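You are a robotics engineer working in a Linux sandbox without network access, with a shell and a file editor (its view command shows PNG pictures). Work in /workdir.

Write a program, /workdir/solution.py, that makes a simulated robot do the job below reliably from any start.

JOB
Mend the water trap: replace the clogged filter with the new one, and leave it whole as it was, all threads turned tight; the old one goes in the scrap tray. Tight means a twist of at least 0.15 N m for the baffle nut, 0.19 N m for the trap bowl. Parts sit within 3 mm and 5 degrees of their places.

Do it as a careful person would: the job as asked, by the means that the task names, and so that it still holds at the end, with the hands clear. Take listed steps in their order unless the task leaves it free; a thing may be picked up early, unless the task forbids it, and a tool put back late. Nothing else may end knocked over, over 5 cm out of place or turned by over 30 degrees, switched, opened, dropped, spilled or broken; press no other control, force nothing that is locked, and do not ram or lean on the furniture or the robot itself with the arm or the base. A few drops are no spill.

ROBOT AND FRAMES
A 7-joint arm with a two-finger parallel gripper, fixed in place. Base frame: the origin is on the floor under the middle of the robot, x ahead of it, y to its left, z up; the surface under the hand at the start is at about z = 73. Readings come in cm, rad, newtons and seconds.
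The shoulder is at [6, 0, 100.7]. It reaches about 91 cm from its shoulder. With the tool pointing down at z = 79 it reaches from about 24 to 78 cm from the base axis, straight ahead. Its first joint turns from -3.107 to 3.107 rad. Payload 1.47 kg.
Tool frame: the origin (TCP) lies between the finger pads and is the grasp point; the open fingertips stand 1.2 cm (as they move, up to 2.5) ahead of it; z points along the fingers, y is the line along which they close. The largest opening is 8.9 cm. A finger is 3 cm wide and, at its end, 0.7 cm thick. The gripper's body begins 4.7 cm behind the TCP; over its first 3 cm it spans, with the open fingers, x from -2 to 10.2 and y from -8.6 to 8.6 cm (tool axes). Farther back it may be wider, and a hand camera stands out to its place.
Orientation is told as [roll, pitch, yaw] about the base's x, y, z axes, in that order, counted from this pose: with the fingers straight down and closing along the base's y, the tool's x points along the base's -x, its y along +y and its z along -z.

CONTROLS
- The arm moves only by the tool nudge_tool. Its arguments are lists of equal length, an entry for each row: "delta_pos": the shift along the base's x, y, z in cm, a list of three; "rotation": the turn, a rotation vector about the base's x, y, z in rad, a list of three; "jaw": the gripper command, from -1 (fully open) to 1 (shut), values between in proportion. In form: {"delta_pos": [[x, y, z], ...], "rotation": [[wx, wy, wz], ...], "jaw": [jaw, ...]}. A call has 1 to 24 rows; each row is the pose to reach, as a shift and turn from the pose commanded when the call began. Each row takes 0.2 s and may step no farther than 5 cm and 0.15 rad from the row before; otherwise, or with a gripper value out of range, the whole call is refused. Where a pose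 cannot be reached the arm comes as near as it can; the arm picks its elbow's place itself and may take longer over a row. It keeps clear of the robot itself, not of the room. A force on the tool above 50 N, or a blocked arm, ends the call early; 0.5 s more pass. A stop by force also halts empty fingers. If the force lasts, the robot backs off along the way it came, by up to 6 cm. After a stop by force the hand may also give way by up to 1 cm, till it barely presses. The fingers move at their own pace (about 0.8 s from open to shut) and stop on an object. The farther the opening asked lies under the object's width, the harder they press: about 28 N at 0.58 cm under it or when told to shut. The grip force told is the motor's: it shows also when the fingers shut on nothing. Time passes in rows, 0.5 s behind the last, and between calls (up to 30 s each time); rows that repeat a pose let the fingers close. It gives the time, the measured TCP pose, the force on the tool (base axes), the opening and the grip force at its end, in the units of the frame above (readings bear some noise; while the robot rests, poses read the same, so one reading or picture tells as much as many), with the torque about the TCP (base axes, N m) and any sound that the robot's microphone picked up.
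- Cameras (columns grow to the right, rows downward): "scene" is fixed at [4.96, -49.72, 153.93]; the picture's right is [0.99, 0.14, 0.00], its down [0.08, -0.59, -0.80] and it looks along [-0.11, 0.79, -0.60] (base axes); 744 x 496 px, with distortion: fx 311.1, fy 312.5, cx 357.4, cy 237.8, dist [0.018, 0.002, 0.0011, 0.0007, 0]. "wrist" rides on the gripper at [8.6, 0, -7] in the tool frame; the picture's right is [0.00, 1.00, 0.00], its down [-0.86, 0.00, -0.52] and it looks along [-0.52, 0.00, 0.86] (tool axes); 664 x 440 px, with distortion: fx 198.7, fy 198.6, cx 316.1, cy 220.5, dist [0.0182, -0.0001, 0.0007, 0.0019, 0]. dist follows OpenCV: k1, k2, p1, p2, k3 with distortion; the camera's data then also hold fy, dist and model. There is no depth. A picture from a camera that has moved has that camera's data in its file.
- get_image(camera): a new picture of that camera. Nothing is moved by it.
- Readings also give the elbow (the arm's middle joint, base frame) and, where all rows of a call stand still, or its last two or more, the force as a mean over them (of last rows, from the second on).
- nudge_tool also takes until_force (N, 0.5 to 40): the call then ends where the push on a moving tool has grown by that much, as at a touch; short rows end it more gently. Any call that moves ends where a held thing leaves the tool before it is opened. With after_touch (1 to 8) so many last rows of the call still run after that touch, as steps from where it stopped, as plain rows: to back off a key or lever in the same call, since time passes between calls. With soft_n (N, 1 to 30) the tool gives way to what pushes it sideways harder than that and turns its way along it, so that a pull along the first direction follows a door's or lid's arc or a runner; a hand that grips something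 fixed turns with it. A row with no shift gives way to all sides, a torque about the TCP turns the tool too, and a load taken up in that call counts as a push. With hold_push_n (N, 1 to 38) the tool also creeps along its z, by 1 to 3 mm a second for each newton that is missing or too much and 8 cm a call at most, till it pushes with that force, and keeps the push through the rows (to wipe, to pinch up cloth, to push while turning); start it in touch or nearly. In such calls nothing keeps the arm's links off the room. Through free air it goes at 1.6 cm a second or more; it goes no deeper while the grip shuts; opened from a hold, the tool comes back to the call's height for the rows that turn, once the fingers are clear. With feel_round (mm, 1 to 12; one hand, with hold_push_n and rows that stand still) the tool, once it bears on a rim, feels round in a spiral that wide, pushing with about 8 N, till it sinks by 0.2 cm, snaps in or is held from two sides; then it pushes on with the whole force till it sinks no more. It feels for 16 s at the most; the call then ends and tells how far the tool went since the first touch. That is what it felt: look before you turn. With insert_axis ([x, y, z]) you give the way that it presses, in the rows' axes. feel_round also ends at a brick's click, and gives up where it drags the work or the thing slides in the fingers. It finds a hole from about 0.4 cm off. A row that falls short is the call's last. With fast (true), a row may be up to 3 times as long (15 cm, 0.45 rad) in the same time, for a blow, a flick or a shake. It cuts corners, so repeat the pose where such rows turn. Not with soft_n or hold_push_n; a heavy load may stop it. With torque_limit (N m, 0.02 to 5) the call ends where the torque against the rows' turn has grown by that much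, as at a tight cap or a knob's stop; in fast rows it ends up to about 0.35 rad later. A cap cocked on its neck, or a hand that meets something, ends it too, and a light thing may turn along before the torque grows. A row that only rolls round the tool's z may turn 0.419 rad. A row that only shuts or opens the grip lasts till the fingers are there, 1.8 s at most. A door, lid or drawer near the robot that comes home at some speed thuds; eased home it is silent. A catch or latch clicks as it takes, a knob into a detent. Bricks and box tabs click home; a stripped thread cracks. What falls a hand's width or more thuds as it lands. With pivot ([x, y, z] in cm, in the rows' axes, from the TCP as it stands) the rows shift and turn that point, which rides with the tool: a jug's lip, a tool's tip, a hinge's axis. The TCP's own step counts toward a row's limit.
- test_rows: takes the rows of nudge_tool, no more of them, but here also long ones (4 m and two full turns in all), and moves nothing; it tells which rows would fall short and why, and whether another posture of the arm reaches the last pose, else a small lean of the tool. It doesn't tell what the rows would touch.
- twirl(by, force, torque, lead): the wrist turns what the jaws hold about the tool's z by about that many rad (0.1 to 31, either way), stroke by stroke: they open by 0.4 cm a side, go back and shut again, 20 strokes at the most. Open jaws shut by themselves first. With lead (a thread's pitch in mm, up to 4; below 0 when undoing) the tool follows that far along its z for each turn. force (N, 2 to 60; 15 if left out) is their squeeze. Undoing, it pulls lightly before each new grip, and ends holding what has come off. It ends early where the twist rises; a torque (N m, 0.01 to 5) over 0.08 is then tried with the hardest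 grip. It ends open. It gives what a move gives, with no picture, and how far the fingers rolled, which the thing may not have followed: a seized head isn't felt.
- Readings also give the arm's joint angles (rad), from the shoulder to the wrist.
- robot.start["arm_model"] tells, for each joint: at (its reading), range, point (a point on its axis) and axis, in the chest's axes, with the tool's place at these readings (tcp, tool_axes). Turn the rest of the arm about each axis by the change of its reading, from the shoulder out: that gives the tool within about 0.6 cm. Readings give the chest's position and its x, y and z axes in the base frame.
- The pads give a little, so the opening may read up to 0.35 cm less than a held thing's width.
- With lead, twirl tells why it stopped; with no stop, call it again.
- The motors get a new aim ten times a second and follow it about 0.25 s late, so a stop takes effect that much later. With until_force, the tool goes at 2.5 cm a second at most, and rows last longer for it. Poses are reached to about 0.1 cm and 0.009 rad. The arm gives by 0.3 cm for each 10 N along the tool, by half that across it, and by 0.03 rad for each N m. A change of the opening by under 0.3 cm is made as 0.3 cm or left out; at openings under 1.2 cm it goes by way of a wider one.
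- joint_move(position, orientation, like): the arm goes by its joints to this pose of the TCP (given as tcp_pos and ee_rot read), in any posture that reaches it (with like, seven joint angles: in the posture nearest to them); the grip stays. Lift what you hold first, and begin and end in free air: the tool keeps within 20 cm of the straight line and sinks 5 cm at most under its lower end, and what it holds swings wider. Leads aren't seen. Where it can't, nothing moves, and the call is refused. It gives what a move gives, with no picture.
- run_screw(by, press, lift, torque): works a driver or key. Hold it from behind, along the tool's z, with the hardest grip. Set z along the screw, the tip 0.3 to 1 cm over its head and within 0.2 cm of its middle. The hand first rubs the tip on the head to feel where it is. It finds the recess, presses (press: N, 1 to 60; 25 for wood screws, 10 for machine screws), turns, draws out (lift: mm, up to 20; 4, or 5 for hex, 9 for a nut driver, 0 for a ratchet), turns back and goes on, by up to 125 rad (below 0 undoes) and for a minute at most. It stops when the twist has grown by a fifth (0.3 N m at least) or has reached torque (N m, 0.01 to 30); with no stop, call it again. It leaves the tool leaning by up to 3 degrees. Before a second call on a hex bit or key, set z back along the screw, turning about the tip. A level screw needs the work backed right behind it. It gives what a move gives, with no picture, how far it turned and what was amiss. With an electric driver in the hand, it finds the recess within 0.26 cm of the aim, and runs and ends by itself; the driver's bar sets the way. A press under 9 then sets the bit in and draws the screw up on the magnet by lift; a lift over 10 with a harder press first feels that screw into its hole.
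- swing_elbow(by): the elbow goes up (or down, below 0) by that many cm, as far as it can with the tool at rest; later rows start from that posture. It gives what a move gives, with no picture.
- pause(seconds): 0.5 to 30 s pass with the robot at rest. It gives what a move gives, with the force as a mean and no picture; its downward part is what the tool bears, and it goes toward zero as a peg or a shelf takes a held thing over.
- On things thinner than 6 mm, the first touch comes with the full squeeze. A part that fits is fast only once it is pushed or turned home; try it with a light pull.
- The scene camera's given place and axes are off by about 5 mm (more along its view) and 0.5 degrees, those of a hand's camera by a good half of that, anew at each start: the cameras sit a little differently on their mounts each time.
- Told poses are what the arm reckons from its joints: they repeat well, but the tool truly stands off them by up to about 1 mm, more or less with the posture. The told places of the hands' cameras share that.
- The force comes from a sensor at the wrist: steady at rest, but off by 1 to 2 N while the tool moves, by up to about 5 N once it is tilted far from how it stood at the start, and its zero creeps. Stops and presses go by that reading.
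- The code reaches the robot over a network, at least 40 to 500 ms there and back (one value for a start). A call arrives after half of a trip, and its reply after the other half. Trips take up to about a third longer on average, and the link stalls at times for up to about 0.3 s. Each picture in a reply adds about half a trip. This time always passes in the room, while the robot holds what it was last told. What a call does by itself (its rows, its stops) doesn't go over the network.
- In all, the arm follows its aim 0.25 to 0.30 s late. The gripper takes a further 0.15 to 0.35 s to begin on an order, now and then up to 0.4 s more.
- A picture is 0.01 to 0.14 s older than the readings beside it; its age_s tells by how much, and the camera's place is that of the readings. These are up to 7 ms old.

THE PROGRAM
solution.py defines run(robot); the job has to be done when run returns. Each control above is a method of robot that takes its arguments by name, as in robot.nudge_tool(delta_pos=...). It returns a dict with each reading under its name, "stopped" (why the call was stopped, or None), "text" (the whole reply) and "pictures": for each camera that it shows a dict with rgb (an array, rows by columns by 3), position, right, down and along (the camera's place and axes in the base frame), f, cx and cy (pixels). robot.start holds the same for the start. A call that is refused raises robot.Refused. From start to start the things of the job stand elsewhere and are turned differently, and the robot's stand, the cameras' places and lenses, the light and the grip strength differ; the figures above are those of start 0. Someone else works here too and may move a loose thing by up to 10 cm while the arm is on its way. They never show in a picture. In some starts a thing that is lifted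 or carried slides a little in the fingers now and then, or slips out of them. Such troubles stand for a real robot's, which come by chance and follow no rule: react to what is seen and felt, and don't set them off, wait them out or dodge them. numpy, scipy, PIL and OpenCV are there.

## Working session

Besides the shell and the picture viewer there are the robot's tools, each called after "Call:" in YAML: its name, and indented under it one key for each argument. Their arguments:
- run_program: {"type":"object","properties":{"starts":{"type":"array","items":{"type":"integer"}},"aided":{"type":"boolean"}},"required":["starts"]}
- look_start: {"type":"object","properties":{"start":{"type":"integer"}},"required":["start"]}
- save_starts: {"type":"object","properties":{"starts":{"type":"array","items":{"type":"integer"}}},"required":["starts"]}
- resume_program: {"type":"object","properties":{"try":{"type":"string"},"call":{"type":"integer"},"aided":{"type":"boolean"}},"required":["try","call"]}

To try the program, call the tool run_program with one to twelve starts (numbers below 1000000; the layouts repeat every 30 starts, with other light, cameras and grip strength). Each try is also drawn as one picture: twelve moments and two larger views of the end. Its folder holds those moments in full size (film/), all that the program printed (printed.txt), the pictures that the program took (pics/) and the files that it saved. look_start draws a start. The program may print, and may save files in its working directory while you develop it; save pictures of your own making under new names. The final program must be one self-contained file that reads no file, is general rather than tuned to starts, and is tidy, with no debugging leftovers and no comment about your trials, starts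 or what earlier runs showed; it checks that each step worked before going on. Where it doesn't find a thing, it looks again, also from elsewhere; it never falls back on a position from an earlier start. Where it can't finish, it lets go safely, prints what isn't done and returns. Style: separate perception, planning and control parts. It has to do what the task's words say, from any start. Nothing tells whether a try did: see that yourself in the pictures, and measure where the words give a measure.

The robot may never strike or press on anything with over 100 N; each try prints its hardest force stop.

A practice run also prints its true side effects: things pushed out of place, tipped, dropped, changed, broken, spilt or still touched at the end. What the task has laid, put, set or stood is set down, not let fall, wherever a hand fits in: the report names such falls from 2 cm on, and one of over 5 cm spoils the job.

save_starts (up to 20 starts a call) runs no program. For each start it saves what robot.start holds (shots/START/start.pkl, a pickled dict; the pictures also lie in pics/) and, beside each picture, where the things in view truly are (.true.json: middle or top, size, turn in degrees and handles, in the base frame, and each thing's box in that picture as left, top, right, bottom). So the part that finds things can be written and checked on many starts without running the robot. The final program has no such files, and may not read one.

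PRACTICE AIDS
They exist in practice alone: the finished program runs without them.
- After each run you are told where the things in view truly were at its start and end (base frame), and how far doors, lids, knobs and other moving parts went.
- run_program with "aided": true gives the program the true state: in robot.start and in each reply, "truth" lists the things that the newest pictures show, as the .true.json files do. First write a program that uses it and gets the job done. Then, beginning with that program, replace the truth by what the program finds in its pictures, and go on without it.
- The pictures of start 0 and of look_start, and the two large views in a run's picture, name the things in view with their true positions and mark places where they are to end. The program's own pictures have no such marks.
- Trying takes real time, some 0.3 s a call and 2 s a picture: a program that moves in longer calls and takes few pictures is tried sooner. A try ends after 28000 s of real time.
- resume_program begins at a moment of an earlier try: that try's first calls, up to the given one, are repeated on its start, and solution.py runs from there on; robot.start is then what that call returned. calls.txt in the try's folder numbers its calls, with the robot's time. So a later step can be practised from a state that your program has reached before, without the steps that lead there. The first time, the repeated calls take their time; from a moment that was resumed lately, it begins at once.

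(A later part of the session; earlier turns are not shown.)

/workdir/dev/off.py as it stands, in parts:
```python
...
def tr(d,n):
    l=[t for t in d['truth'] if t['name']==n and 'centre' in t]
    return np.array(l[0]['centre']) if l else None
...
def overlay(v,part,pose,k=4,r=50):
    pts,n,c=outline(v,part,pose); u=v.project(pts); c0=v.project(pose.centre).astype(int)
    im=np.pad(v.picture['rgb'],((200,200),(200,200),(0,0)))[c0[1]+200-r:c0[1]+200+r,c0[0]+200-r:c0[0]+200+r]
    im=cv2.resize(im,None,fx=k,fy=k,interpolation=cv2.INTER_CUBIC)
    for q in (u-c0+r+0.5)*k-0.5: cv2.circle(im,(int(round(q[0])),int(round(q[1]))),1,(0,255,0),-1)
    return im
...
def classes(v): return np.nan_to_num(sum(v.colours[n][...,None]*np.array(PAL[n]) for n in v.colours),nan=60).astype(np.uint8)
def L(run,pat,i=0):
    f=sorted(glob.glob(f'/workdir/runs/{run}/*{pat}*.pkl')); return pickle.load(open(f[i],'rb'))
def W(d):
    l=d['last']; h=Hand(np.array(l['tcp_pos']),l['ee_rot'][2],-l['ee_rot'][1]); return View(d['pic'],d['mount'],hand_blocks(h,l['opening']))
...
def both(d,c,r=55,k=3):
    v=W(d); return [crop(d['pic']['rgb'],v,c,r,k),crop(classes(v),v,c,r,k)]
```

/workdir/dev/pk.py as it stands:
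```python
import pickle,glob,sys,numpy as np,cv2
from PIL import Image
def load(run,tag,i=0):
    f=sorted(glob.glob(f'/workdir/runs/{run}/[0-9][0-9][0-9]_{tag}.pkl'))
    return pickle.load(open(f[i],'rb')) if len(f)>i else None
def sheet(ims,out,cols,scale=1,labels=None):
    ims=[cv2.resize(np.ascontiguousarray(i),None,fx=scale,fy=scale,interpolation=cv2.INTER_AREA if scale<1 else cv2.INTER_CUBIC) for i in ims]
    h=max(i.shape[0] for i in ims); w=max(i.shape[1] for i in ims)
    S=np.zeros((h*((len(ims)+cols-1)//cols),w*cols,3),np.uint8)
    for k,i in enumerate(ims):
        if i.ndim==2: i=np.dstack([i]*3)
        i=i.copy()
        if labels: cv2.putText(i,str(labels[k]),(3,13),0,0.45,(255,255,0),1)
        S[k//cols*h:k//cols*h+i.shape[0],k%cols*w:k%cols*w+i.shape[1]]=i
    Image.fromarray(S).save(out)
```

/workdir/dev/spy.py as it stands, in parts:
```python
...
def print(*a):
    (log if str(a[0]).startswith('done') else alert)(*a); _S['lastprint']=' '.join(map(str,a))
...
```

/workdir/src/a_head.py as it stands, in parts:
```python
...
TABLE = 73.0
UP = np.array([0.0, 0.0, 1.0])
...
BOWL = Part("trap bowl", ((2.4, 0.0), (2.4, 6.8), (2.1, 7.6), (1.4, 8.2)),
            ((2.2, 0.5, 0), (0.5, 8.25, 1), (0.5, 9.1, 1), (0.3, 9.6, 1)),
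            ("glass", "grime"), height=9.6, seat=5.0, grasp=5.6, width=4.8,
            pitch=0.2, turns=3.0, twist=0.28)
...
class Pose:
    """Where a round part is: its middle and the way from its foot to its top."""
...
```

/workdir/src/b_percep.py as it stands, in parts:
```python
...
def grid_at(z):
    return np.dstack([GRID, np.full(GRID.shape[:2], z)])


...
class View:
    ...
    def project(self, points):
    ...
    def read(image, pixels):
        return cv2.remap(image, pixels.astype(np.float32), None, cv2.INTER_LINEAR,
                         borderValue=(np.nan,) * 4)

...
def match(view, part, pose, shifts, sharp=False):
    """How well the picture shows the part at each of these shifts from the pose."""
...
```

```bash
cd /workdir && cat src/e_job.py
```

```text
class Repair:
    """The steps of the job. Each looks or feels whether it worked before the next begins."""

    SURE = 0.33   # the least score at which a part counts as seen
    TRIES = 4

    def __init__(self, robot):
        self.arm = Arm(robot)
        start = robot.start
        self.bench = Bench(np.add(start["chest position"], start["arm_model"]["point"][1]))
        self.first_views = [View(start["pictures"]["scene"]),
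                            View(start["pictures"]["wrist"], self.arm.mount,
                                 hand_blocks(self.arm.hand, self.arm.opening))]
        self.levels = {}   # how high each part was seen to sit before it was taken off

    def steps(self):
        yield "find the trap, the tray and the new filter", self.survey
        for part in (GUARD, BOWL, NUT):
            yield f"take off the {part.name}", lambda part=part: self.persist(part, self.park)
        yield "put the clogged filter in the scrap tray", lambda: self.persist(OLD_FILTER, self.scrap)
        for part in (NEW_FILTER, NUT, BOWL, GUARD):
            yield f"fit the {part.name}", lambda part=part: self.persist(part, self.refit)
        yield "check the scrap tray", lambda: self.persist(OLD_FILTER, self.scrap)

    def persist(self, part, step):
        """Do a step with a part; if it goes wrong, free the hand, find the part and begin again."""
        for tries_left in reversed(range(self.TRIES)):
            try:
                return step(part)
            except Trouble as trouble:
                if not tries_left:
                    raise
                print(f"trying again: {trouble}")
                self.recover(part)

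    # ---- getting about ----

    def over_trap(self, turn=np.pi / 2, z=TRAVEL):
        """The hand over the trap, turned by so much from having its camera toward the robot."""
        return Hand(np.array([*self.bench.trap, z]), self.bench.bearing(self.bench.trap) - turn)

    def travel(self, goal):
        """Go up as far as needed, across, and down to a pose in free air."""
        arm = self.arm
        z = self.bench.crossing_height(arm.hand, goal, arm.opening, arm.hold)
        if z > arm.hand.xyz[2] + 0.2:
            arm.move(arm.hand.at_height(z), step=2.0)
        arm.move(goal.at_height(z))
        if z > goal.xyz[2] + 0.2:
            arm.move(goal)

    def lookout(self, xy, z, turn=0.4):
        """A pose at about this height from which the camera has a place in full view."""
        bearing = self.bench.bearing(xy)
        hand = Hand(np.array([xy[0], xy[1], z]), bearing - turn)
        if np.linalg.norm((hand.xyz - self.bench.shoulder)[:2]) < 30:
            return hand.shifted(10 * heading(bearing))
        while not self.bench.reachable(hand):
            hand = replace(hand.shifted(-heading(bearing)), tilt=min(hand.tilt + 0.02, 0.2))
        return hand

    def lookouts(self):
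        """Poses from which, between them, the whole of the table's middle shows."""
        return [self.lookout(self.bench.trap + shift, TABLE + 29, turn) for shift, turn in (
            ((-20, 0), 0.4), ((-6, 0), 2.9), ((-18, 24), 0.4), ((-22, -24), 0.4), ((-6, 14), 1.5))]

    # ---- finding things ----

    def survey(self):
        arm, bench = self.arm, self.bench
        on_table = (GRID[..., 0] > 30) & (GRID[..., 0] < 92)
        guess = search(self.first_views, GUARD, on_table, TABLE + GUARD.seat)
        lanes = [np.clip(guess.centre[1], -25, 35)] if guess else []
        for y in lanes + [12.0, -15.0, 35.0]:
            bearing = bench.bearing((46, y))
            arm.unfold(Hand(np.array([46, y, TABLE + 32]), bearing - 0.4), bearing)
            views = [arm.look()]
            arm.move(Hand(np.array([56, y, TABLE + 29]), bearing - 0.3, 0.15))
            views.append(arm.look())
            guard = search(views, GUARD, on_table, TABLE + GUARD.seat)
            if guard and guard.score > self.SURE and self.measure_trap(guard, views):
                break
            arm.move(arm.hand.at_height(TABLE + 22).shifted(-8 * heading(bearing)))
        else:
            raise Trouble("the trap is nowhere to be seen")
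        bench.leaflet = find_leaflet(views[:2]) or find_leaflet(views)
        bench.bare = bare_table(views)
        self.find_tray(views[:2])
        self.find(NEW_FILTER, views)

    def measure_trap(self, guard, views):
        """Look at the guard closely with three turns of the hand. True if it is the real one."""
        arm, bench = self.arm, self.bench
        bench.trap = guard.centre[:2]
        bench.leaflet = find_leaflet(views)
        bench.poses = {GUARD: guard, BOWL: standing(BOWL, bench.trap, TABLE + BOWL.seat)}
        for turn in (0.6, 0.6 + STROKE / 2, 0.6 + STROKE):
            hand = self.over_trap(turn).shifted(-2.5 * heading(bench.bearing(bench.trap)))
            self.travel(hand)
            views.append(arm.look())
        guard, worst = calibrate(views[-3:], GUARD, guard)
        if guard.score < 0.45 or worst > 1.5:
            arm.mount[:] = 0
            return False
        bench.trap = guard.centre[:2]
        for part in (GUARD, BOWL, NUT, OLD_FILTER):
            self.mark_fitted(part)
        return True

    def find_tray(self, views):
        for hand in [None] + self.lookouts():
            if hand:
                self.travel(hand)
                views = [self.arm.look()]
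            tray = find_tray(views)
            if tray:
                self.bench.tray = tray
                return
        raise Trouble("the scrap tray is nowhere to be seen")

    def find(self, part, views, fallen=False):
        """Search these views for a loose part, and then views from elsewhere."""
        bench = self.bench
        bench.poses.pop(part, None)
        allowed = bench.may_hold(part)
        for hand in [None] + self.lookouts():
            if hand:
                self.travel(hand)
                views = [self.arm.look()]
            pose = search(views, part, allowed, fallen=fallen)
            if pose and pose.score > self.SURE:
                bench.poses[part] = pose
                return
        raise Trouble(f"the {part.name} is nowhere to be seen")

    def sight(self, part, reach=1.0):
        """Measure a loose part anew from where the hand is. True if it is about where it was."""
        view, old = self.arm.look(), self.bench.poses[part]
        pose = refine(view, part, old, reach)
        if pose.score > self.SURE:
            self.bench.poses[part] = pose
        else:
            self.find(part, [view], fallen=True)
        return pose.score > self.SURE and np.linalg.norm(pose.centre - old.centre) < reach

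    def level_on_trap(self, part):
        """Look from above how far the part sits over its seat; None if it is not on the trap."""
        self.travel(self.over_trap())
        seated = standing(part, self.bench.trap, TABLE + part.seat)
        pose = fit(self.arm.look(), part, seated, 0.8, UP[None])
        return pose.centre[2] - seated.centre[2] if pose.score > 0.3 else None

    def mark_fitted(self, part):
        self.bench.poses[part] = standing(part, self.bench.trap, TABLE + part.seat)
        self.bench.fitted.add(part)

    def recover(self, part):
        arm, bench = self.arm, self.bench
        if arm.hold:
            self.put_down(bench.free_spot())
            return
        near = arm.hand.xyz
        arm.jaws(open_for(part))
        arm.rest(2.0)
        self.rise()
        bench.poses.pop(part, None)
        bench.fitted.discard(part)
        if self.level_on_trap(part) is not None:
            self.mark_fitted(part)
            return
        self.travel(self.lookout(near, TABLE + 22))
        self.find(part, [arm.look()], fallen=True)

    def rise(self):
        """Draw the empty hand straight up, clear of what it was round."""
        self.arm.move(self.arm.hand.at_height(max(self.arm.hand.xyz[2], TRAVEL - 2)))
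        self.arm.move(self.arm.hand.at_height(max(self.arm.hand.xyz[2], TRAVEL)))

    # ---- taking and setting down ----

    def close_on(self, part):
        arm = self.arm
        arm.jaws(0.0)
        if abs(arm.opening - part.width) > 0.4:
            raise Trouble(f"the jaws did not close on the {part.name}")

    def get(self, part):
        """Have the part in the hand, wherever it is."""
        if part not in self.bench.fitted:
            return self.pick_up(part)
        level = self.level_on_trap(part)
        if level is None:
            raise Trouble(f"the {part.name} is not on the trap")
        self.levels.setdefault(part, level)
        arm = self.arm
        arm.jaws(open_for(part))
        hand = self.over_trap(0.6 + STROKE if part.pitch else np.pi / 2, TABLE + part.seat + part.grasp)
        arm.settle(hand.at_height(TRAVEL - 1))
        self.descend(hand)
        self.close_on(part)
        if part.pitch:
            self.unscrew(part, hand)
        elif part is GUARD:
            self.unsnap()
        self.bench.fitted.discard(part)
        del self.bench.poses[part]
        arm.hold = upright_hold(part)
        self.lift_off(part)

    def descend(self, hand):
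        """Bring the open fingers down round a part."""
        if self.arm.move(hand, step=0.5, touch=6):
            raise Trouble("the fingers met something on the way down")
        self.arm.settle(hand)

    def pick_up(self, part):
        arm, bench = self.arm, self.bench
        arm.jaws(open_for(part))
        for _ in range(self.TRIES + 2):
            if bench.poses[part].axis[2] < 0.5:
                raise Trouble(f"the {part.name} has fallen over")
            hand = bench.grasp(part, bench.bearing(bench.poses[part].centre) - np.pi / 2)
            near = hand.at_height(bench.poses[part].centre[2] + part.height / 2 + 3.8)
            self.travel(near.shifted(3 * UP))
            if not self.sight(part):
                continue
            hold = upright_hold(part, hand.tilt)
            hand = hold.hand_for(bench.poses[part].centre - part.height / 2 * UP, hand.yaw)
            arm.move(hand.at_height(near.xyz[2]))
            if self.sight(part, 0.4):
                break
        else:
            raise Trouble(f"the {part.name} does not stay put")
        foot = bench.poses[part].centre - part.height / 2 * UP
        self.descend(hold.hand_for(foot, hand.yaw))
        self.close_on(part)
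        arm.hold = Hold(part, arm.hand.local(foot) * [1, 0, 1], hand.tilt)
        del bench.poses[part]

    def put_down(self, foot):
        """Stand the held part at a place, lowering it until it bears, and see that it stands."""
        arm, bench = self.arm, self.bench
        part = arm.hold.part
        hand = bench.placing(arm.hold, foot, bench.bearing(foot) - np.pi / 2)
        self.travel(hand.shifted(2.5 * UP))
        touched = arm.move(hand.shifted(-0.6 * UP), step=0.3, touch=3)
        if not touched or arm.hand.xyz[2] > hand.xyz[2] + 1.8:
            raise Trouble(f"the {part.name} did not come to rest where it should")
        arm.jaws(open_for(part))
        bench.poses[part] = standing(part, foot, foot[2])
        arm.move(hand.at_height(foot[2] + part.height + 6.5))
        self.sight(part)

    def park(self, part):
        self.get(part)
        self.put_down(self.bench.free_spot())

    def scrap(self, part):
        arm, bench = self.arm, self.bench
        if part in bench.fitted or not self.scrapped(part):
            self.get(part)
            for _ in range(self.TRIES):
                was = bench.tray.xy
                above = self.lookout(was, TABLE + 15)
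                self.travel(above.shifted(4 * heading(above.yaw)))
                self.find_tray([arm.look()])
                if np.linalg.norm(bench.tray.xy - was) < 2:
                    break
            self.put_down(np.array([*bench.tray.xy, TABLE + TRAY_FLOOR]))
            if not self.scrapped(part):
                raise Trouble("the clogged filter is not in the tray")

    def scrapped(self, part):
        """Look whether the part is in the tray."""
        self.travel(self.lookout(self.bench.poses[part].centre, TABLE + 17))
        self.find_tray([self.arm.look()])
        self.sight(part)
        return self.bench.in_tray(self.bench.poses[part].centre, 0.8)

    # ---- work on the trap ----

    def bear(self, rise, zero):
        """Load a fixed part a little more, up or down, while giving way to the force across."""
        across = np.clip(0.015 * (self.arm.force - zero) * [1, 1, 0], -0.15, 0.15)
        self.arm.nudge(across + rise * UP)
        return self.arm.force[2] - zero[2]

    def unsnap(self):
        """Pull the gripped guard, harder by steps, until it lets go."""
        arm = self.arm
        zero, z = arm.force, arm.hand.xyz[2]
        arm.heard = ""
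        for _ in range(14):
            pull = -self.bear(0.25, zero)
            if "pop" in arm.heard or (arm.hand.xyz[2] > z + 0.5 and pull < 2):
                return
            if pull > 38 or arm.hand.xyz[2] > z + 1.5:
                break
        raise Trouble("the guard does not come off")

    def top_of_trap(self):
        return TABLE + max([TRAP_BODY[-1][1]] + [part.seat + part.height for part in self.bench.fitted])

    def above_trap(self, hold, yaw):
        """The poses with the held part's foot just clear over the trap, and as near below as is in reach."""
        high = hold.hand_for(np.array([*self.bench.trap, self.top_of_trap() + 1.8]), yaw)
        aside = high
        while not self.bench.reachable(aside):
            aside = aside.shifted(-0.1 * heading(self.bench.bearing(self.bench.trap)))
        return aside, high.shifted(-3.4 * UP if aside is not high else 0 * UP)

    def lift_off(self, part):
        arm = self.arm
        high, low = self.above_trap(arm.hold, arm.hand.yaw)
        arm.move(replace(low, xyz=np.append(self.bench.trap, arm.hand.xyz[2] + 0.4)))
        arm.move(low, step=1.5)
        if high.xyz[2] > low.xyz[2]:
            arm.move(high, step=1.5)

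    def regrip(self, part, hand):
        """Let go of a part on its thread, turn the hand back, and take hold again."""
        arm = self.arm
        arm.jaws(open_for(part))
        arm.roll(hand.yaw - arm.hand.yaw, 0.0, 0.4)
        arm.move(hand)
        self.close_on(part)

    def held_by_thread(self, zero):
        """After a slight pull: if it met no force, pull a little farther to be sure. Then ease off."""
        for pulled in (0.35, 0.8):
            if self.arm.force[2] - zero[2] < -2.5:
                self.arm.nudge(-pulled * UP)
                return True
            if pulled < 0.8:
                self.arm.nudge(0.45 * UP)
        return False

    def unscrew(self, part, hand):
        arm = self.arm
        lead = STROKE * part.pitch / (2 * np.pi)
        for stroke in range(int((part.turns + 3) * 2 * np.pi / STROKE)):
            if stroke:
                self.regrip(part, hand.shifted(min(stroke * lead, part.turns * part.pitch) * UP))
            zero = arm.force
            arm.roll(STROKE, lead, 0.3, then=0.35)
            if not self.held_by_thread(zero):
                return
        raise Trouble(f"the {part.name} does not come off its thread")

    def refit(self, part):
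        if part not in self.bench.fitted:
            self.pick_up(part)
            self.lower_onto_trap(part)
            if part.pitch:
                self.start_thread(part)
            self.arm.hold = None
            self.mark_fitted(part)
        if part.pitch:
            self.screw_tight(part)
        self.arm.jaws(open_for(part))
        self.rise()
        if part is GUARD:
            self.snap_home()
        level = self.level_on_trap(part)
        was = self.levels.get(part, 0.0)
        if level is None or abs(level - was) > 0.45:
            raise Trouble(f"the {part.name} does not sit as it should")

    def lower_onto_trap(self, part):
        arm, bench = self.arm, self.bench
        hold = arm.hold
        rests = bench.seat(part) + part.turns * part.pitch * UP
        yaw = self.over_trap(0.6 if part.pitch else np.pi / 2).yaw
        hand = hold.hand_for(rests, yaw)
        if not bench.reachable(hand.shifted(6 * UP)):
            hand = hold.hand_for(rests, arm.hand.yaw)
        high, low = self.above_trap(hold, hand.yaw)
        self.travel(high)
        if high.xyz[2] > low.xyz[2]:
            arm.move(low, step=0.5, touch=5)
        arm.settle(low)
        arm.move(hand.shifted(-0.8 * UP), step=0.3, touch=4)
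        if arm.hand.xyz[2] > hand.xyz[2] + 1.4:
            arm.send([((0, 0, 0), (0, 0, 0))] * 4, hold_push_n=8, feel_round=4, insert_axis=[0, 0, -1])
            arm.move(arm.hand.at_height(hand.xyz[2] - 0.8), step=0.3, touch=4)
        if arm.hand.xyz[2] > hand.xyz[2] + 1.4:
            arm.move(arm.hand.at_height(low.xyz[2]))
            raise Trouble(f"the {part.name} does not go onto the trap")

    def start_thread(self, part):
        """Press the part lightly onto its thread, turn it one stroke, and try it with a pull."""
        arm = self.arm
        start = arm.hand
        for _ in range(3):
            zero = arm.force
            arm.nudge(-0.2 * UP)
            arm.roll(-STROKE, 0.2 - STROKE * part.pitch / (2 * np.pi), 0.13, then=0.35, torque_limit=0.16)
            if self.held_by_thread(zero):
                return
            arm.settle(start.shifted(0.5 * UP))
            arm.move(start.shifted(-0.8 * UP), step=0.15, touch=3)
        raise Trouble(f"the {part.name} does not take its thread")

    def screw_tight(self, part):
        arm = self.arm
        hand = self.over_trap(0.6, TABLE + part.seat + part.grasp)
        lead = STROKE * part.pitch / (2 * np.pi)
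        for stroke in range(1, int((part.turns + 3) * 2 * np.pi / STROKE)):
            self.regrip(part, hand.shifted(max(part.turns * part.pitch - stroke * lead, 0) * UP))
            zero = arm.twist
            if arm.roll(-STROKE, -lead, 0.13, torque_limit=0.16) and self.tighten(part, zero):
                return
        raise Trouble(f"the {part.name} does not get tight")

    def tighten(self, part, zero):
        """Turn on by small steps, reading the twist at rest. True once it is enough."""
        arm = self.arm
        for step in range(14):
            arm.roll(-0.04, 0.0, 0.1, then=0.0)
            twists = []
            for _ in range(3):
                arm.rest()
                twists.append(arm.twist - zero)
            if np.median(twists) > part.twist:
                return True
            if step > 3 and max(twists) < 0.08:
                break
        return False

    def snap_home(self):
        """Press the guard's rim down with the fingertips until it snaps in."""
        arm = self.arm
        arm.jaws(GUARD.width - 0.5)
        for turn in (np.pi / 2, 0.4, 2.8):
            rim = self.over_trap(turn, TABLE + GUARD.seat + GUARD.height + fingertip(arm.opening))
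            arm.settle(rim.shifted(1.5 * UP))
            zero = arm.force
            arm.heard = ""
            arm.move(rim.shifted(-0.6 * UP), step=0.15, touch=2)
            for _ in range(16):
                if "snap" in arm.heard or self.bear(-0.3, zero) > 38:
                    break
            arm.move(arm.hand.shifted(2.5 * UP))
            arm.settle(rim.shifted(1.5 * UP))
            if "snap" in arm.heard:
                return
        raise Trouble("the guard does not snap in")

    def stand_clear(self):
        """Set down what is still held, and take the open hand away from the things."""
        arm = self.arm
        if arm.hold:
            self.put_down(self.bench.free_spot())
        arm.jaws(max(arm.opening, 7.0))
        self.rise()
        arm.move(arm.hand.shifted(5 * UP - 10 * heading(self.bench.bearing(arm.hand.xyz))))


def run(robot):
    repair = Repair(robot)
    steps = list(repair.steps())
    try:
        while steps:
            steps[0][1]()
            print("done:", steps.pop(0)[0])
    except (Trouble, robot.Refused) as trouble:
        print(f"stopped: {trouble}. Not done: " + "; ".join(name for name, _ in steps))
    try:
        repair.stand_clear()
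    except (Trouble, robot.Refused) as trouble:
        print(f"could not stand clear: {trouble}")
```

```bash
cd /workdir && cat dev/spy.py dev/off.py dev/build.py; ls runs | tail -30
```

```text
# ---------------- dev harness ----------------
import pickle, builtins, time, functools, traceback
_LOG=open('log.txt','w'); _pr=builtins.print; _S=dict(clock=0,T={},off=None,n=0,tag=[],notes=[])
def log(*a): _pr(f"{_S['clock']:6.1f}",*a,file=_LOG,flush=True)
def alert(*a): log('##',*a); _S['notes'].append(f"{_S['clock']:.0f} "+' '.join(map(str,a)))
def print(*a):
    (log if str(a[0]).startswith('done') else alert)(*a); _S['lastprint']=' '.join(map(str,a))
np.set_printoptions(precision=2,suppress=True,linewidth=200)
class Spy:
    def __init__(s,r): s.r=r; s.start=r.start; s.Refused=r.Refused; s.last=r.start; s.watch(r.start)
    def watch(s,l):
        rep=_S.get('rep'); held=rep and rep.arm.hold and rep.arm.hold.part.name
        for t in l.get('truth') or []:
            if 'centre' not in t: continue
            n=t['name']; c=np.array(t['centre']); o=_S['T'].get(n); _S['T'][n]=t
            if n==held and 'tcp_pos' in s.last:
                off=Rotation.from_euler('xyz',s.last['ee_rot']).inv().apply(c-s.last['tcp_pos'])
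                if _S['off'] is None: log('  in hand',n,off,t['tilt']); _S['off']=off
                elif np.linalg.norm(off-_S['off'])>0.22: alert('slide',n,off-_S['off'],'tilt',t['tilt'],'tcp',s.last['tcp_pos']); _S['off']=off
            elif o is not None and (np.linalg.norm((c-o['centre'])[:2])>0.35 or abs(t['tilt']-o['tilt'])>5): alert('MOVED',n,o['centre'],'->',t['centre'],'tilt',t['tilt'],'tcp',s.last['tcp_pos'],_S['tag'][-1:])
        if not held: _S['off']=None
    def __getattr__(s,name):
        f=getattr(s.r,name)
        def call(**kw):
            l=f(**kw); _S['calls']=_S.get('calls',0)+1
            if 'tcp_pos' in l:
                s.last=l; _S['clock']=l['clock']
                ex=[x for x in l['text'].split('\n') if not x.startswith(('clock','tcp','ee_','ft_','moment','opening','gripper_','elbow','chest','joint','mean f','stopped in','stops so'))]
                k={a:b for a,b in kw.items() if a not in('delta_pos','rotation','jaw')}
                log('    ',_S['calls'],name[:5],len(kw.get('jaw',[])),k or '',l['tcp_pos'],l['ee_rot'][1:],'F',l.get('mean force',l['ft_force']),'M',l['moment'][2],'o',l['opening'],'q7',l['joint angles'][6],(l['stopped'] or '')[8:60],ex or '')
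                if 'passed its' in (l['stopped'] or '') or any('reach' in x for x in ex) or 'feel_round' in kw: alert(_S['tag'][-1:],l['stopped'],ex)
            s.watch(l)
            if name=='get_image':
                _S['n']+=1; rep=_S['rep']
                pickle.dump(dict(pic=l['pictures'][kw['camera']],truth=l.get('truth'),mount=rep.arm.mount.copy(),last={k:v for k,v in s.last.items() if k not in('pictures','truth','arm_model')}),open(f"{_S['n']:03d}_{'-'.join(_S['tag'][-2:])}.pkl",'wb'))
            return l
        return call
def _trace(cls,name):
    f=getattr(cls,name)
    @functools.wraps(f)
    def g(self,*a,**k):
        part=a[0] if a and isinstance(a[0],Part) else None
        _S['tag'].append(name+('.'+part.name.replace(' ','') if part else '')); log('>'*len(_S['tag']),_S['tag'][-1],'call',_S.get('calls',0))
        try: r=f(self,*a,**k)
        finally: _S['tag'].pop()
        if name in('sight','find') and part in self.bench.poses:
            p=self.bench.poses[part]; t=_S['T'].get(part.name); log('   =',name,r,p.centre,p.axis,round(p.score,2),'err',t and p.centre-t['centre'])
        elif name=='survey':
            b=self.bench; t=_S['T']; log('   = trap',b.trap,'mount',self.arm.mount,b.tray,b.leaflet,{n:(v['centre'],v['yaw']) for n,v in t.items()})
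        elif name=='find_tray': log('   =',self.bench.tray,_S['T'].get('scrap tray'))
        elif r is not None: log('   =',name,r)
        return r
    setattr(cls,name,g)
for _n in [n for n,f in vars(Repair).items() if callable(f) and n not in('__init__','steps','persist','over_trap','travel','lookout','lookouts','mark_fitted','bear','top_of_trap','above_trap','close_on','regrip','rise','descend')]: _trace(Repair,_n)
_init=Repair.__init__
def _i(self,robot): _init(self,robot); _S['rep']=self
Repair.__init__=_i
_run=run
def run(robot):
    t=time.process_time()
    try: _run(Spy(robot))
    except Exception: alert(traceback.format_exc()[-700:])
    for n in _S['notes'][:9]: _pr(n[:260])
    _pr('END',_S.get('lastprint','')[:40],_S['clock'],'calls',_S.get('calls'),'cpu',round(time.process_time()-t))
import sys; sys.path.insert(0,'/workdir/dev')
from pk import *
import build
exec(compile(build.text(),'sol','exec'))
np.set_printoptions(precision=2,suppress=True,linewidth=200)
def tr(d,n):
    l=[t for t in d['truth'] if t['name']==n and 'centre' in t]
    return np.array(l[0]['centre']) if l else None
def handpieces(l):
    R=Rotation.from_euler('xyz',l['ee_rot']).as_matrix()@np.diag([-1,1,-1]); w=l['opening']/2
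    tip=np.interp(2*w,[0,2.6,4.8,7,8.9],[2.38,2.47,2.28,1.83,1.22])+0.25
    P=[]
    for s in(-1,1):
        P.append([(x,s*y,z) for x in(-1.8,1.8) for y,z in[(w-0.25,tip),(w+1.2,tip),(w-0.25,tip-4),(w+2.4,tip-4)]])
        P.append([(x,s*y,z) for x in(-2.1,2.1) for y,z in[(w,tip-3.5),(w+2.6,tip-3.5),(min(w,1.5),-5),(w+5,-5)]])
    P.append([(x,y,z) for x in(-2.2,2.2) for y in(-7,7) for z in(-4.4,-5)]+[(3.5,y,-7) for y in(-7,7)])
    return [np.array(p)@R.T+l['tcp_pos'] for p in P]
def V(d,m=None): return View(d['pic'],m,handpieces(d['last'])) if d['pic']['rgb'].shape[0]==440 else View(d['pic'])
def overlay(v,part,pose,k=4,r=50):
    pts,n,c=outline(v,part,pose); u=v.project(pts); c0=v.project(pose.centre).astype(int)
    im=np.pad(v.picture['rgb'],((200,200),(200,200),(0,0)))[c0[1]+200-r:c0[1]+200+r,c0[0]+200-r:c0[0]+200+r]
    im=cv2.resize(im,None,fx=k,fy=k,interpolation=cv2.INTER_CUBIC)
    for q in (u-c0+r+0.5)*k-0.5: cv2.circle(im,(int(round(q[0])),int(round(q[1]))),1,(0,255,0),-1)
    return im
PAL=dict(wood=(120,90,40),red=(255,0,0),blue=(0,60,255),white=(255,255,255),brass=(255,200,0),black=(150,0,200),glass=(0,200,120),grime=(255,120,160))
def classes(v): return np.nan_to_num(sum(v.colours[n][...,None]*np.array(PAL[n]) for n in v.colours),nan=60).astype(np.uint8)
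def L(run,pat,i=0):
    f=sorted(glob.glob(f'/workdir/runs/{run}/*{pat}*.pkl')); return pickle.load(open(f[i],'rb'))
def W(d):
    l=d['last']; h=Hand(np.array(l['tcp_pos']),l['ee_rot'][2],-l['ee_rot'][1]); return View(d['pic'],d['mount'],hand_blocks(h,l['opening']))
def crop(im,v,c,r=55,k=3):
    u=v.project(np.array(c,float)).astype(int)+200; return cv2.resize(np.pad(im,((200,200),(200,200),(0,0)))[u[1]-r:u[1]+r,u[0]-r:u[0]+r],None,fx=k,fy=k,interpolation=cv2.INTER_CUBIC)
def both(d,c,r=55,k=3):
    v=W(d); return [crop(d['pic']['rgb'],v,c,r,k),crop(classes(v),v,c,r,k)]
import glob,sys
def text(files=None): return ''.join(open(f).read() for f in sorted(glob.glob('/workdir/src/*.py')))
if __name__=='__main__':
    t=text().rstrip('\n')+'\n'
    for f in sys.argv[1:]: t+=open(f).read()
    open('/workdir/solution.py','w').write(t)
002_start1
004_start27
005_start27
006_start27
007_start27
008_start27
009_start27
010_start27
011_start27
012_start27
013_start0
013_start1
013_start10
013_start11
013_start18
013_start2
013_start4
013_start5
013_start8
013_start9
014_start30
014_start36
014_start37
014_start42
014_start49
014_start55
```

```bash
cd /workdir && sed -i "s/grime=(255,120,160))/grime=(255,120,160),rust=(120,40,0))/" dev/off.py && ls runs/014_start30 runs/014_start37 runs/014_start49 && cat dev/pk.py && grep -v '^ *[0-9.]*      [0-9]' runs/014_start37/log.txt | cut -c1-260 | head -70
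```

```text
runs/014_start30:
001_survey.pkl
002_survey.pkl
003_survey-measure_trap.pkl
004_survey-measure_trap.pkl
005_survey-measure_trap.pkl
006_get.bowlguard-level_on_trap.bowlguard.pkl
007_recover.bowlguard-level_on_trap.bowlguard.pkl
008_recover.bowlguard.pkl
009_pick_up.bowlguard-sight.bowlguard.pkl
010_pick_up.bowlguard-sight.bowlguard.pkl
011_put_down-sight.bowlguard.pkl
012_get.trapbowl-level_on_trap.trapbowl.pkl
013_recover.trapbowl-level_on_trap.trapbowl.pkl
014_recover.trapbowl.pkl
015_recover.trapbowl-find.trapbowl.pkl
016_recover.trapbowl-find.trapbowl.pkl
017_recover.trapbowl-find.trapbowl.pkl
018_recover.trapbowl-find.trapbowl.pkl
019_recover.trapbowl-find.trapbowl.pkl
020_recover.trapbowl-level_on_trap.trapbowl.pkl
021_recover.trapbowl.pkl
022_recover.trapbowl-level_on_trap.trapbowl.pkl
023_recover.trapbowl.pkl
calls.txt
film
film.png
log.txt
pics
printed.txt
solution.py

runs/014_start37:
001_survey.pkl
002_survey.pkl
003_survey-measure_trap.pkl
004_survey-measure_trap.pkl
005_survey-measure_trap.pkl
006_get.bowlguard-level_on_trap.bowlguard.pkl
007_put_down-sight.bowlguard.pkl
008_get.trapbowl-level_on_trap.trapbowl.pkl
009_put_down-sight.trapbowl.pkl
010_get.bafflenut-level_on_trap.bafflenut.pkl
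011_put_down-sight.bafflenut.pkl
012_get.cloggedfilter-level_on_trap.cloggedfilter.pkl
013_scrap.cloggedfilter.pkl
014_put_down-sight.cloggedfilter.pkl
015_scrap.cloggedfilter-scrapped.cloggedfilter.pkl
016_scrapped.cloggedfilter-sight.cloggedfilter.pkl
017_pick_up.newfilter-sight.newfilter.pkl
018_sight.newfilter-find.newfilter.pkl
019_pick_up.newfilter-sight.newfilter.pkl
020_sight.newfilter-find.newfilter.pkl
021_pick_up.newfilter-sight.newfilter.pkl
022_recover.newfilter-level_on_trap.newfilter.pkl
023_refit.newfilter-level_on_trap.newfilter.pkl
024_recover.newfilter-level_on_trap.newfilter.pkl
025_refit.newfilter-level_on_trap.newfilter.pkl
026_recover.newfilter-level_on_trap.newfilter.pkl
027_refit.newfilter-level_on_trap.newfilter.pkl
calls.txt
film
film.png
log.txt
pics
printed.txt
solution.py

runs/014_start49:
001_survey.pkl
002_survey.pkl
003_survey-measure_trap.pkl
004_survey-measure_trap.pkl
005_survey-measure_trap.pkl
006_get.bowlguard-level_on_trap.bowlguard.pkl
007_put_down-sight.bowlguard.pkl
008_get.trapbowl-level_on_trap.trapbowl.pkl
009_put_down-sight.trapbowl.pkl
010_get.bafflenut-level_on_trap.bafflenut.pkl
011_put_down-sight.bafflenut.pkl
012_get.cloggedfilter-level_on_trap.cloggedfilter.pkl
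013_scrap.cloggedfilter.pkl
014_put_down-sight.cloggedfilter.pkl
015_scrap.cloggedfilter-scrapped.cloggedfilter.pkl
016_scrapped.cloggedfilter-sight.cloggedfilter.pkl
017_pick_up.newfilter-sight.newfilter.pkl
018_recover.newfilter-level_on_trap.newfilter.pkl
019_refit.newfilter-level_on_trap.newfilter.pkl
020_recover.newfilter-level_on_trap.newfilter.pkl
021_refit.newfilter-level_on_trap.newfilter.pkl
022_recover.newfilter-level_on_trap.newfilter.pkl
023_refit.newfilter-level_on_trap.newfilter.pkl
calls.txt
film
film.png
log.txt
pics
printed.txt
solution.py
import pickle,glob,sys,numpy as np,cv2
from PIL import Image
def load(run,tag,i=0):
    f=sorted(glob.glob(f'/workdir/runs/{run}/[0-9][0-9][0-9]_{tag}.pkl'))
    return pickle.load(open(f[i],'rb')) if len(f)>i else None
def sheet(ims,out,cols,scale=1,labels=None):
    ims=[cv2.resize(np.ascontiguousarray(i),None,fx=scale,fy=scale,interpolation=cv2.INTER_AREA if scale<1 else cv2.INTER_CUBIC) for i in ims]
    h=max(i.shape[0] for i in ims); w=max(i.shape[1] for i in ims)
    S=np.zeros((h*((len(ims)+cols-1)//cols),w*cols,3),np.uint8)
    for k,i in enumerate(ims):
        if i.ndim==2: i=np.dstack([i]*3)
        i=i.copy()
        if labels: cv2.putText(i,str(labels[k]),(3,13),0,0.45,(255,255,0),1)
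        S[k//cols*h:k//cols*h+i.shape[0],k%cols*w:k%cols*w+i.shape[1]]=i
    Image.fromarray(S).save(out)
   0.0 > survey call 0
   5.1 >> measure_trap call 4
  15.7    = measure_trap True
  15.7 >> find_tray call 11
  15.7    = Board(xy=array([52.5, 23. ]), yaw=np.float64(2.4), score=np.float64(0.8739371790685577)) {'name': 'scrap tray', 'centre': [52.7, 23.1, 74.1], 'size': [10.0, 8.0, 2.2], 'yaw': -43.0, 'tilt': 0, 'foot_top_z': [73.0, 75.2]}
  15.7 >> find.newfilter call 11
  15.7    = find None [82.02 17.12 74.7 ] [0. 0. 1.] 0.82 err [-0.18  0.02  0.  ]
  15.7    = trap [68.86 19.97] mount [-0.12 -0.04  0.01 -0.    0.   -0.  ] Board(xy=array([52.5, 23. ]), yaw=np.float64(2.4), score=np.float64(0.8739371790685577)) Board(xy=array([ 71., -13.]), yaw=np.float64(0.12000000000000077), score=np.float64(1.8441305420
  15.7 done: find the trap, the tray and the new filter
  15.7 > park.bowlguard call 11
  15.7 >> get.bowlguard call 11
  15.7 >>> level_on_trap.bowlguard call 11
  19.9    = level_on_trap 0.04444444444445139
  33.3 >>> unsnap call 22
  41.6 >>> lift_off.bowlguard call 29
  42.6   in hand bowl guard [-0.03  0.01 -2.43] 0
  44.9 >> put_down call 31
  54.5 >>> sight.bowlguard call 36
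  54.5    = sight True [59.45  8.48 76.6 ] [0. 0. 1.] 1.0 err [-0.15 -0.02  0.  ]
  54.5 done: take off the bowl guard
  54.5 > park.trapbowl call 37
  54.5 >> get.trapbowl call 37
  54.5 >>> level_on_trap.trapbowl call 37
  57.9    = level_on_trap 0.21481481481482945
  70.3 >>> unscrew.trapbowl call 46
  73.3 >>>> held_by_thread call 47
  74.5    = held_by_thread True
  84.4 >>>> held_by_thread call 53
  85.6    = held_by_thread True
  95.2 >>>> held_by_thread call 59
  96.4    = held_by_thread True
 106.1 >>>> held_by_thread call 65
 107.3    = held_by_thread True
 117.2 >>>> held_by_thread call 71
 118.3    = held_by_thread True
 128.2 >>>> held_by_thread call 77
 129.4    = held_by_thread True
 139.1 >>>> held_by_thread call 83
 140.3    = held_by_thread True
 149.9 >>>> held_by_thread call 89
 151.1    = held_by_thread False
 151.1 >>> lift_off.trapbowl call 90
 152.1   in hand trap bowl [-0.09 -0.02 -0.98] 0
 153.9 >> put_down call 92
 163.7 >>> sight.trapbowl call 97
 163.7    = sight True [44.92 10.5  77.8 ] [0. 0. 1.] 0.59 err [-0.08  0.    0.  ]
 163.7 done: take off the trap bowl
 163.7 > park.bafflenut call 98
 163.7 >> get.bafflenut call 98
 163.7 >>> level_on_trap.bafflenut call 98
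 167.8    = level_on_trap 0.21481481481482945
 180.9 >>> unscrew.bafflenut call 109
 183.9 >>>> held_by_thread call 110
 185.1    = held_by_thread True
 194.3 >>>> held_by_thread call 116
 195.5    = held_by_thread True
 205.0 >>>> held_by_thread call 122
 206.2    = held_by_thread True
 215.2 >>>> held_by_thread call 128
 216.4    = held_by_thread True
 225.5 >>>> held_by_thread call 134
 226.7    = held_by_thread True
 235.7 >>>> held_by_thread call 140
 236.9    = held_by_thread True
 246.2 >>>> held_by_thread call 146
 247.4    = held_by_thread True
 256.8 >>>> held_by_thread call 152
 258.0    = held_by_thread True
 267.1 >>>> held_by_thread call 158
 268.3    = held_by_thread True
```

```bash
cd /workdir && grep -n -A14 '>> pick_up.newfilter' runs/014_start37/log.txt | cut -c1-230 | head -24; grep -n -A12 '>> pick_up.newfilter' runs/014_start49/log.txt | cut -c1-230 | head -16
cat > dev/v1.py <<'E'
exec(open('/workdir/dev/off.py').read())
ims=[]
for run,pat,n in (('014_start37','017_','new filter'),('014_start49','017_','new filter')):
    d=L(run,pat); v=W(d); ims+=[d['pic']['rgb'],classes(v)]; print(tr(d,n), d['last']['tcp_pos'],d['last']['ee_rot'])
sheet(ims,'dev/v.png',2)
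E
python3 dev/v1.py
```

```text
314: 373.4 >> pick_up.newfilter call 224
315- 374.9      225 nudge 2  [52.37, 22.92, 89.93] [0.0, 0.056] F [0.06, -0.08, -0.16] M 0.01 o 4.17 q7 -2.648  
316- 380.5      226 nudge 24  [74.21, 18.81, 89.95] [0.375, -2.749] F [-0.6, -0.7, -0.8] M 0.02 o 4.17 q7 -0.236  
317- 382.9      227 nudge 9  [81.44, 17.48, 89.97] [0.506, 2.595] F [-0.4, -0.1, 0.0] M 0.03 o 4.17 q7 0.873  
318- 384.3      228 nudge 4  [81.57, 17.37, 83.17] [0.499, 2.596] F [-0.2, 0.1, 0.5] M 0.01 o 4.17 q7 0.901  
319- 384.3 >>> sight.newfilter call 228
320- 384.3 >>>> find.newfilter call 229
321- 388.2      230 nudge 11  [81.39, 17.34, 99.95] [0.497, 2.595] F [-0.3, -0.2, 0.2] M 0.03 o 4.17 q7 0.831  ['out of reach, approached as far as the arm can: row 10 (row 10: the arm is stretched; short by 1.5 cm and 0.0 rad)']
322- 388.2 ## ['find.newfilter'] None ['out of reach, approached as far as the arm can: row 10 (row 10: the arm is stretched; short by 1.5 cm and 0.0 rad)']
323- 393.7      231 nudge 24  [56.9, 19.27, 101.55] [0.125, -0.9] F [0.1, -0.5, -0.6] M 0.0 o 4.17 q7 -1.923  
324- 396.1      232 nudge 9  [48.89, 20.02, 102.01] [0.002, 0.037] F [-0.1, -0.1, 0.0] M 0.01 o 4.17 q7 -2.749  
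325- 396.1    = find None [81.83 16.96 74.7 ] [0. 0. 1.] 0.81 err [-0.37 -0.14  0.  ]
326- 396.1    = sight False [81.83 16.96 74.7 ] [0. 0. 1.] 0.81 err [-0.37 -0.14  0.  ]
327- 402.5      234 nudge 24  [73.29, 17.95, 102.05] [0.295, -2.759] F [-0.2, -0.3, -0.3] M 0.02 o 4.17 q7 -0.18  
328- 404.5      235 nudge 9  [79.78, 17.31, 102.08] [0.386, 2.765] F [-0.6, 0.2, 0.3] M 0.02 o 4.17 q7 0.63  ['out of reach, approached as far as the arm can: row 7 (row 7: the arm is stretched; short by 0.6 cm and 0.052 rad)']
313: 361.1 >> pick_up.newfilter call 223
314- 362.5      224 nudge 2  [54.44, 8.55, 89.98] [-0.002, -0.22] F [0.1, 0.12, 0.64] M -0.01 o 4.25 q7 -2.709  
315- 365.4      225 nudge 10  [80.53, 7.23, 89.92] [-0.194, -0.363] F [0.2, 0.3, 0.4] M -0.02 o 4.25 q7 -2.588  
316- 366.7      226 nudge 4  [80.58, 7.21, 83.26] [-0.201, -0.365] F [-0.1, 0.5, 1.2] M -0.03 o 4.25 q7 -2.553  
317- 366.7 >>> sight.newfilter call 226
318- 366.7 >>>> find.newfilter call 227
319- 366.7    = find None [66.55  0.73 74.3 ] [-0.97  0.26  0.  ] 0.37 err [-14.25  -6.27  -0.4 ]
320- 366.7    = sight False [66.55  0.73 74.3 ] [-0.97  0.26  0.  ] 0.37 err [-14.25  -6.27  -0.4 ]
321- 366.7 ## trying again: the new filter has fallen over
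322- 366.7 > recover.newfilter call 227
323- 368.1      228 nudge 2  [80.57, 7.22, 83.27] [-0.201, -0.365] F [0.17, 0.36, 0.67] M -0.02 o 4.25 q7 -2.553  
324- 370.7      229 pause 0 {'seconds': 2.0} [80.57, 7.22, 83.27] [-0.201, -0.365] F [0.19, 0.36, 0.69] M -0.02 o 4.25 q7 -2.553  
325- 372.2      230 nudge 4  [80.59, 7.22, 89.38] [-0.201, -0.365] F [0.2, 0.3, 0.4] M -0.03 o 4.25 q7 -2.578  
[82.2 17.1 74.7] [81.57, 17.37, 83.17] [-0.001, 0.499, 2.596]
[80.8  7.  74.7] [80.58, 7.21, 83.26] [0.003, -0.201, -0.365]
```

View /workdir/dev/v.png

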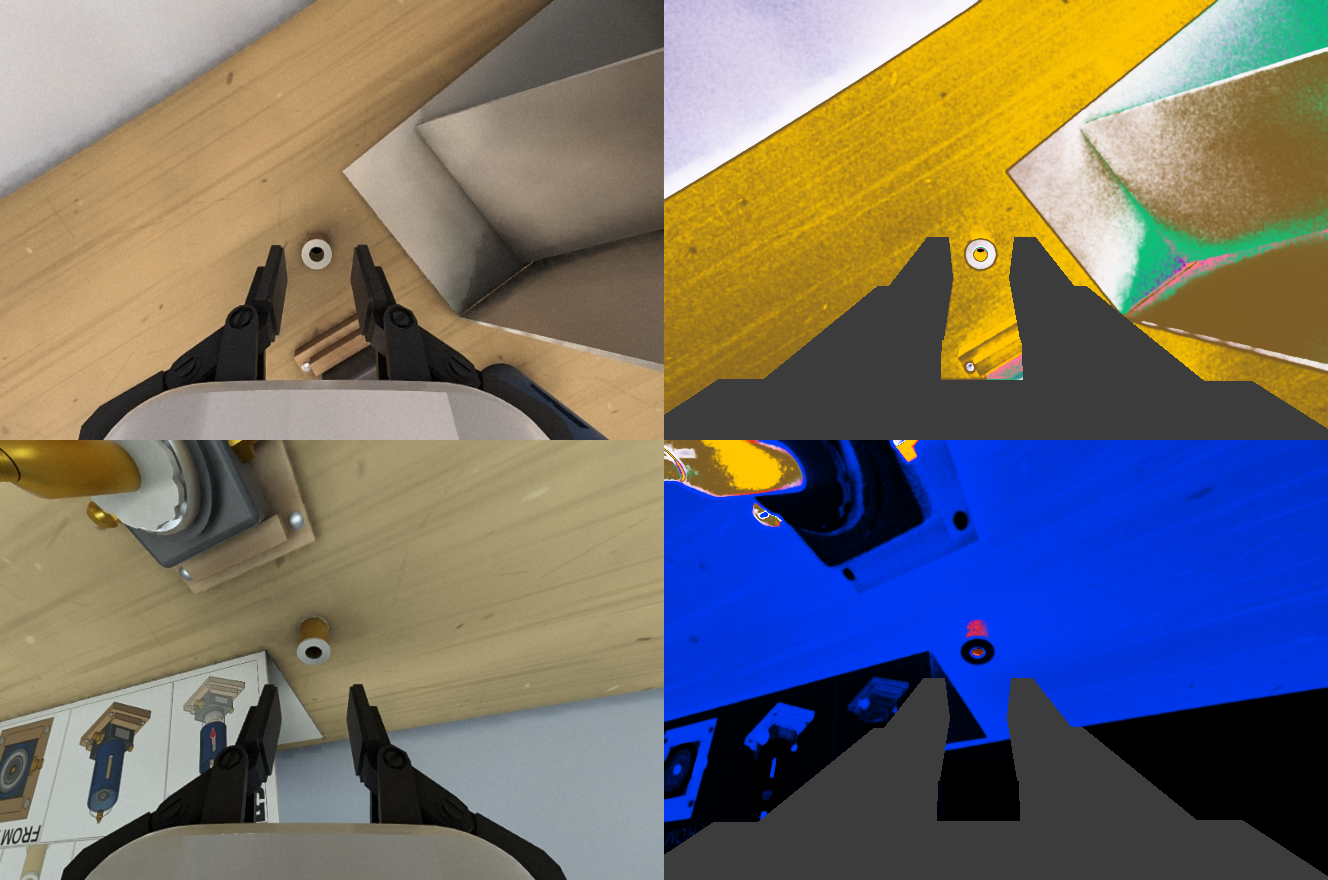

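```bash
cd /workdir && cat > dev/v2.py <<'E'
exec(open('/workdir/dev/off.py').read())
def tone_of(v,region):
    rgb=cv2.GaussianBlur(v.picture['rgb'].astype(np.float32),(0,0),0.8)+2
    log=np.log(rgb); tone=np.dstack([log[...,1],log[...,0]-log[...,1],log[...,2]-log[...,1]])
    tone[~np.isfinite(v.edges[...,0])]=np.nan
    t=v.read(tone,v.project(region)).reshape(-1,3); t=t[np.isfinite(t[:,0])]; n=len(t)
    t=t[t[:,2]<=np.percentile(t[:,2],70)]; return np.median(t,0),n
for run in ('014_start55','014_start49','014_start30'):
    for f in sorted(glob.glob(f'runs/{run}/*.pkl'))[:40:2]:
        d=pickle.load(open(f,'rb')); v=W(d); t,n=tone_of(v,grid_at(TABLE)[16:100:2,60:200:2])
        print(run[-2:],f.split('/')[-1][:40].ljust(40),t,n)
E
python3 dev/v2.py
```

```text
55 001_survey.pkl                           [ 5.04  0.14 -0.23] 2873
55 003_survey-measure_trap.pkl              [ 4.94  0.15 -0.24] 1535
55 005_survey-measure_trap.pkl              [ 5.    0.15 -0.23] 2323
55 007_get.bowlguard-level_on_trap.bowlguar [ 5.04  0.15 -0.24] 1716
55 009_get.trapbowl-level_on_trap.trapbowl. [ 5.01  0.15 -0.24] 1654
55 011_get.bafflenut-level_on_trap.bafflenu [ 4.96  0.15 -0.24] 1648
55 013_get.cloggedfilter-level_on_trap.clog [ 5.    0.15 -0.23] 1645
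55 015_put_down-sight.cloggedfilter.pkl     [ 5.02  0.15 -0.23] 1681
55 017_scrapped.cloggedfilter-sight.clogged [ 5.08  0.15 -0.23] 2075
55 019_pick_up.newfilter-sight.newfilter.pk [ 5.01  0.15 -0.24] 610
55 021_pick_up.bafflenut-sight.bafflenut.pk [ 5.04  0.15 -0.23] 1008
55 023_refit.bafflenut-level_on_trap.baffle [ 5.02  0.15 -0.23] 1647
55 025_pick_up.trapbowl-sight.trapbowl.pkl  [ 5.04  0.15 -0.23] 1661
55 027_pick_up.bowlguard-sight.bowlguard.pk [ 4.99  0.15 -0.24] 1457
55 029_refit.bowlguard-level_on_trap.bowlgu [ 5.1   0.15 -0.23] 1640
55 031_scrapped.cloggedfilter-sight.clogged [ 5.02  0.15 -0.23] 2065
49 001_survey.pkl                           [ 5.12  0.07 -0.28] 2667
49 003_survey-measure_trap.pkl              [ 5.07  0.08 -0.3 ] 959
49 005_survey-measure_trap.pkl              [ 5.04  0.08 -0.3 ] 2247
49 007_put_down-sight.bowlguard.pkl         [ 4.99  0.09 -0.3 ] 1111
49 009_put_down-sight.trapbowl.pkl          [ 5.    0.08 -0.3 ] 1498
49 011_put_down-sight.bafflenut.pkl         [ 4.94  0.08 -0.31] 967
49 013_scrap.cloggedfilter.pkl              [ 4.97  0.08 -0.3 ] 1401
49 015_scrap.cloggedfilter-scrapped.clogged [ 5.02  0.08 -0.29] 1761
49 017_pick_up.newfilter-sight.newfilter.pk [ 4.51  0.29 -1.3 ] 20
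49 019_refit.newfilter-level_on_trap.newfil [ 4.94  0.09 -0.31] 1347
49 021_refit.newfilter-level_on_trap.newfil [ 4.94  0.09 -0.3 ] 1363
49 023_refit.newfilter-level_on_trap.newfil [ 5.    0.09 -0.3 ] 1346
30 001_survey.pkl                           [ 4.94  0.16 -0.25] 2708
30 003_survey-measure_trap.pkl              [ 4.84  0.16 -0.25] 1170
30 005_survey-measure_trap.pkl              [ 4.8   0.16 -0.25] 2140
30 007_recover.bowlguard-level_on_trap.bowl [ 4.89  0.16 -0.25] 1548
30 009_pick_up.bowlguard-sight.bowlguard.pk [ 4.78  0.17 -0.26] 195
30 011_put_down-sight.bowlguard.pkl         [ 4.89  0.16 -0.25] 1203
30 013_recover.trapbowl-level_on_trap.trapb [ 4.89  0.16 -0.25] 1586
30 015_recover.trapbowl-find.trapbowl.pkl   [ 4.92  0.16 -0.25] 2493
30 017_recover.trapbowl-find.trapbowl.pkl   [ 4.92  0.16 -0.25] 1262
30 019_recover.trapbowl-find.trapbowl.pkl   [ 4.89  0.16 -0.25] 2375
30 021_recover.trapbowl.pkl                 [ 4.86  0.16 -0.25] 1103
30 023_recover.trapbowl.pkl                 [ 4.85  0.16 -0.25] 1106
```

```bash
cd /workdir && cat > dev/v1.py <<'E'
exec(open('/workdir/dev/off.py').read())
ims=[]
for run,pat,n in (('014_start30','012_','trap bowl'),('014_start55','009_','trap bowl')):
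    d=L(run,pat); v=W(d); c=tr(d,n); ims+=both(d,c,75,2); print(c, d['last']['tcp_pos'],d['last']['ee_rot'])
    p=Pose(c); print([round(float(x),2) for x in match(v,BOWL,p,np.outer(np.arange(-.8,.81,.2),UP))],match(v,BOWL,p,np.zeros((1,3)),True))
    ims.append(overlay(v,BOWL,p,2,75))
for run,pat,n in (('014_start30','009_','bowl guard'),('014_start30','011_','bowl guard'),('014_start37','007_','bowl guard'),('014_start30','008_','bowl guard'),('014_start30','010_','bowl guard'),('014_start49','007_','bowl guard')):
    d=L(run,pat); v=W(d); c=tr(d,n); ims+=both(d,c,50,3)[:1]
sheet(ims,'dev/v.png',3)
E
python3 dev/v1.py
```

```text
<string>:32: RuntimeWarning: invalid value encountered in cast
Traceback (most recent call last):
  File "/workdir/dev/v1.py", line 4, in <module>
    d=L(run,pat); v=W(d); c=tr(d,n); ims+=both(d,c,75,2); print(c, d['last']['tcp_pos'],d['last']['ee_rot'])
                                          ~~~~^^^^^^^^^^
  File "<string>", line 34, in both
  File "<string>", line 32, in crop
cv2.error: OpenCV(4.12.0) /io/opencv/modules/imgproc/src/resize.cpp:4208: error: (-215:Assertion failed) !ssize.empty() in function 'resize'
```

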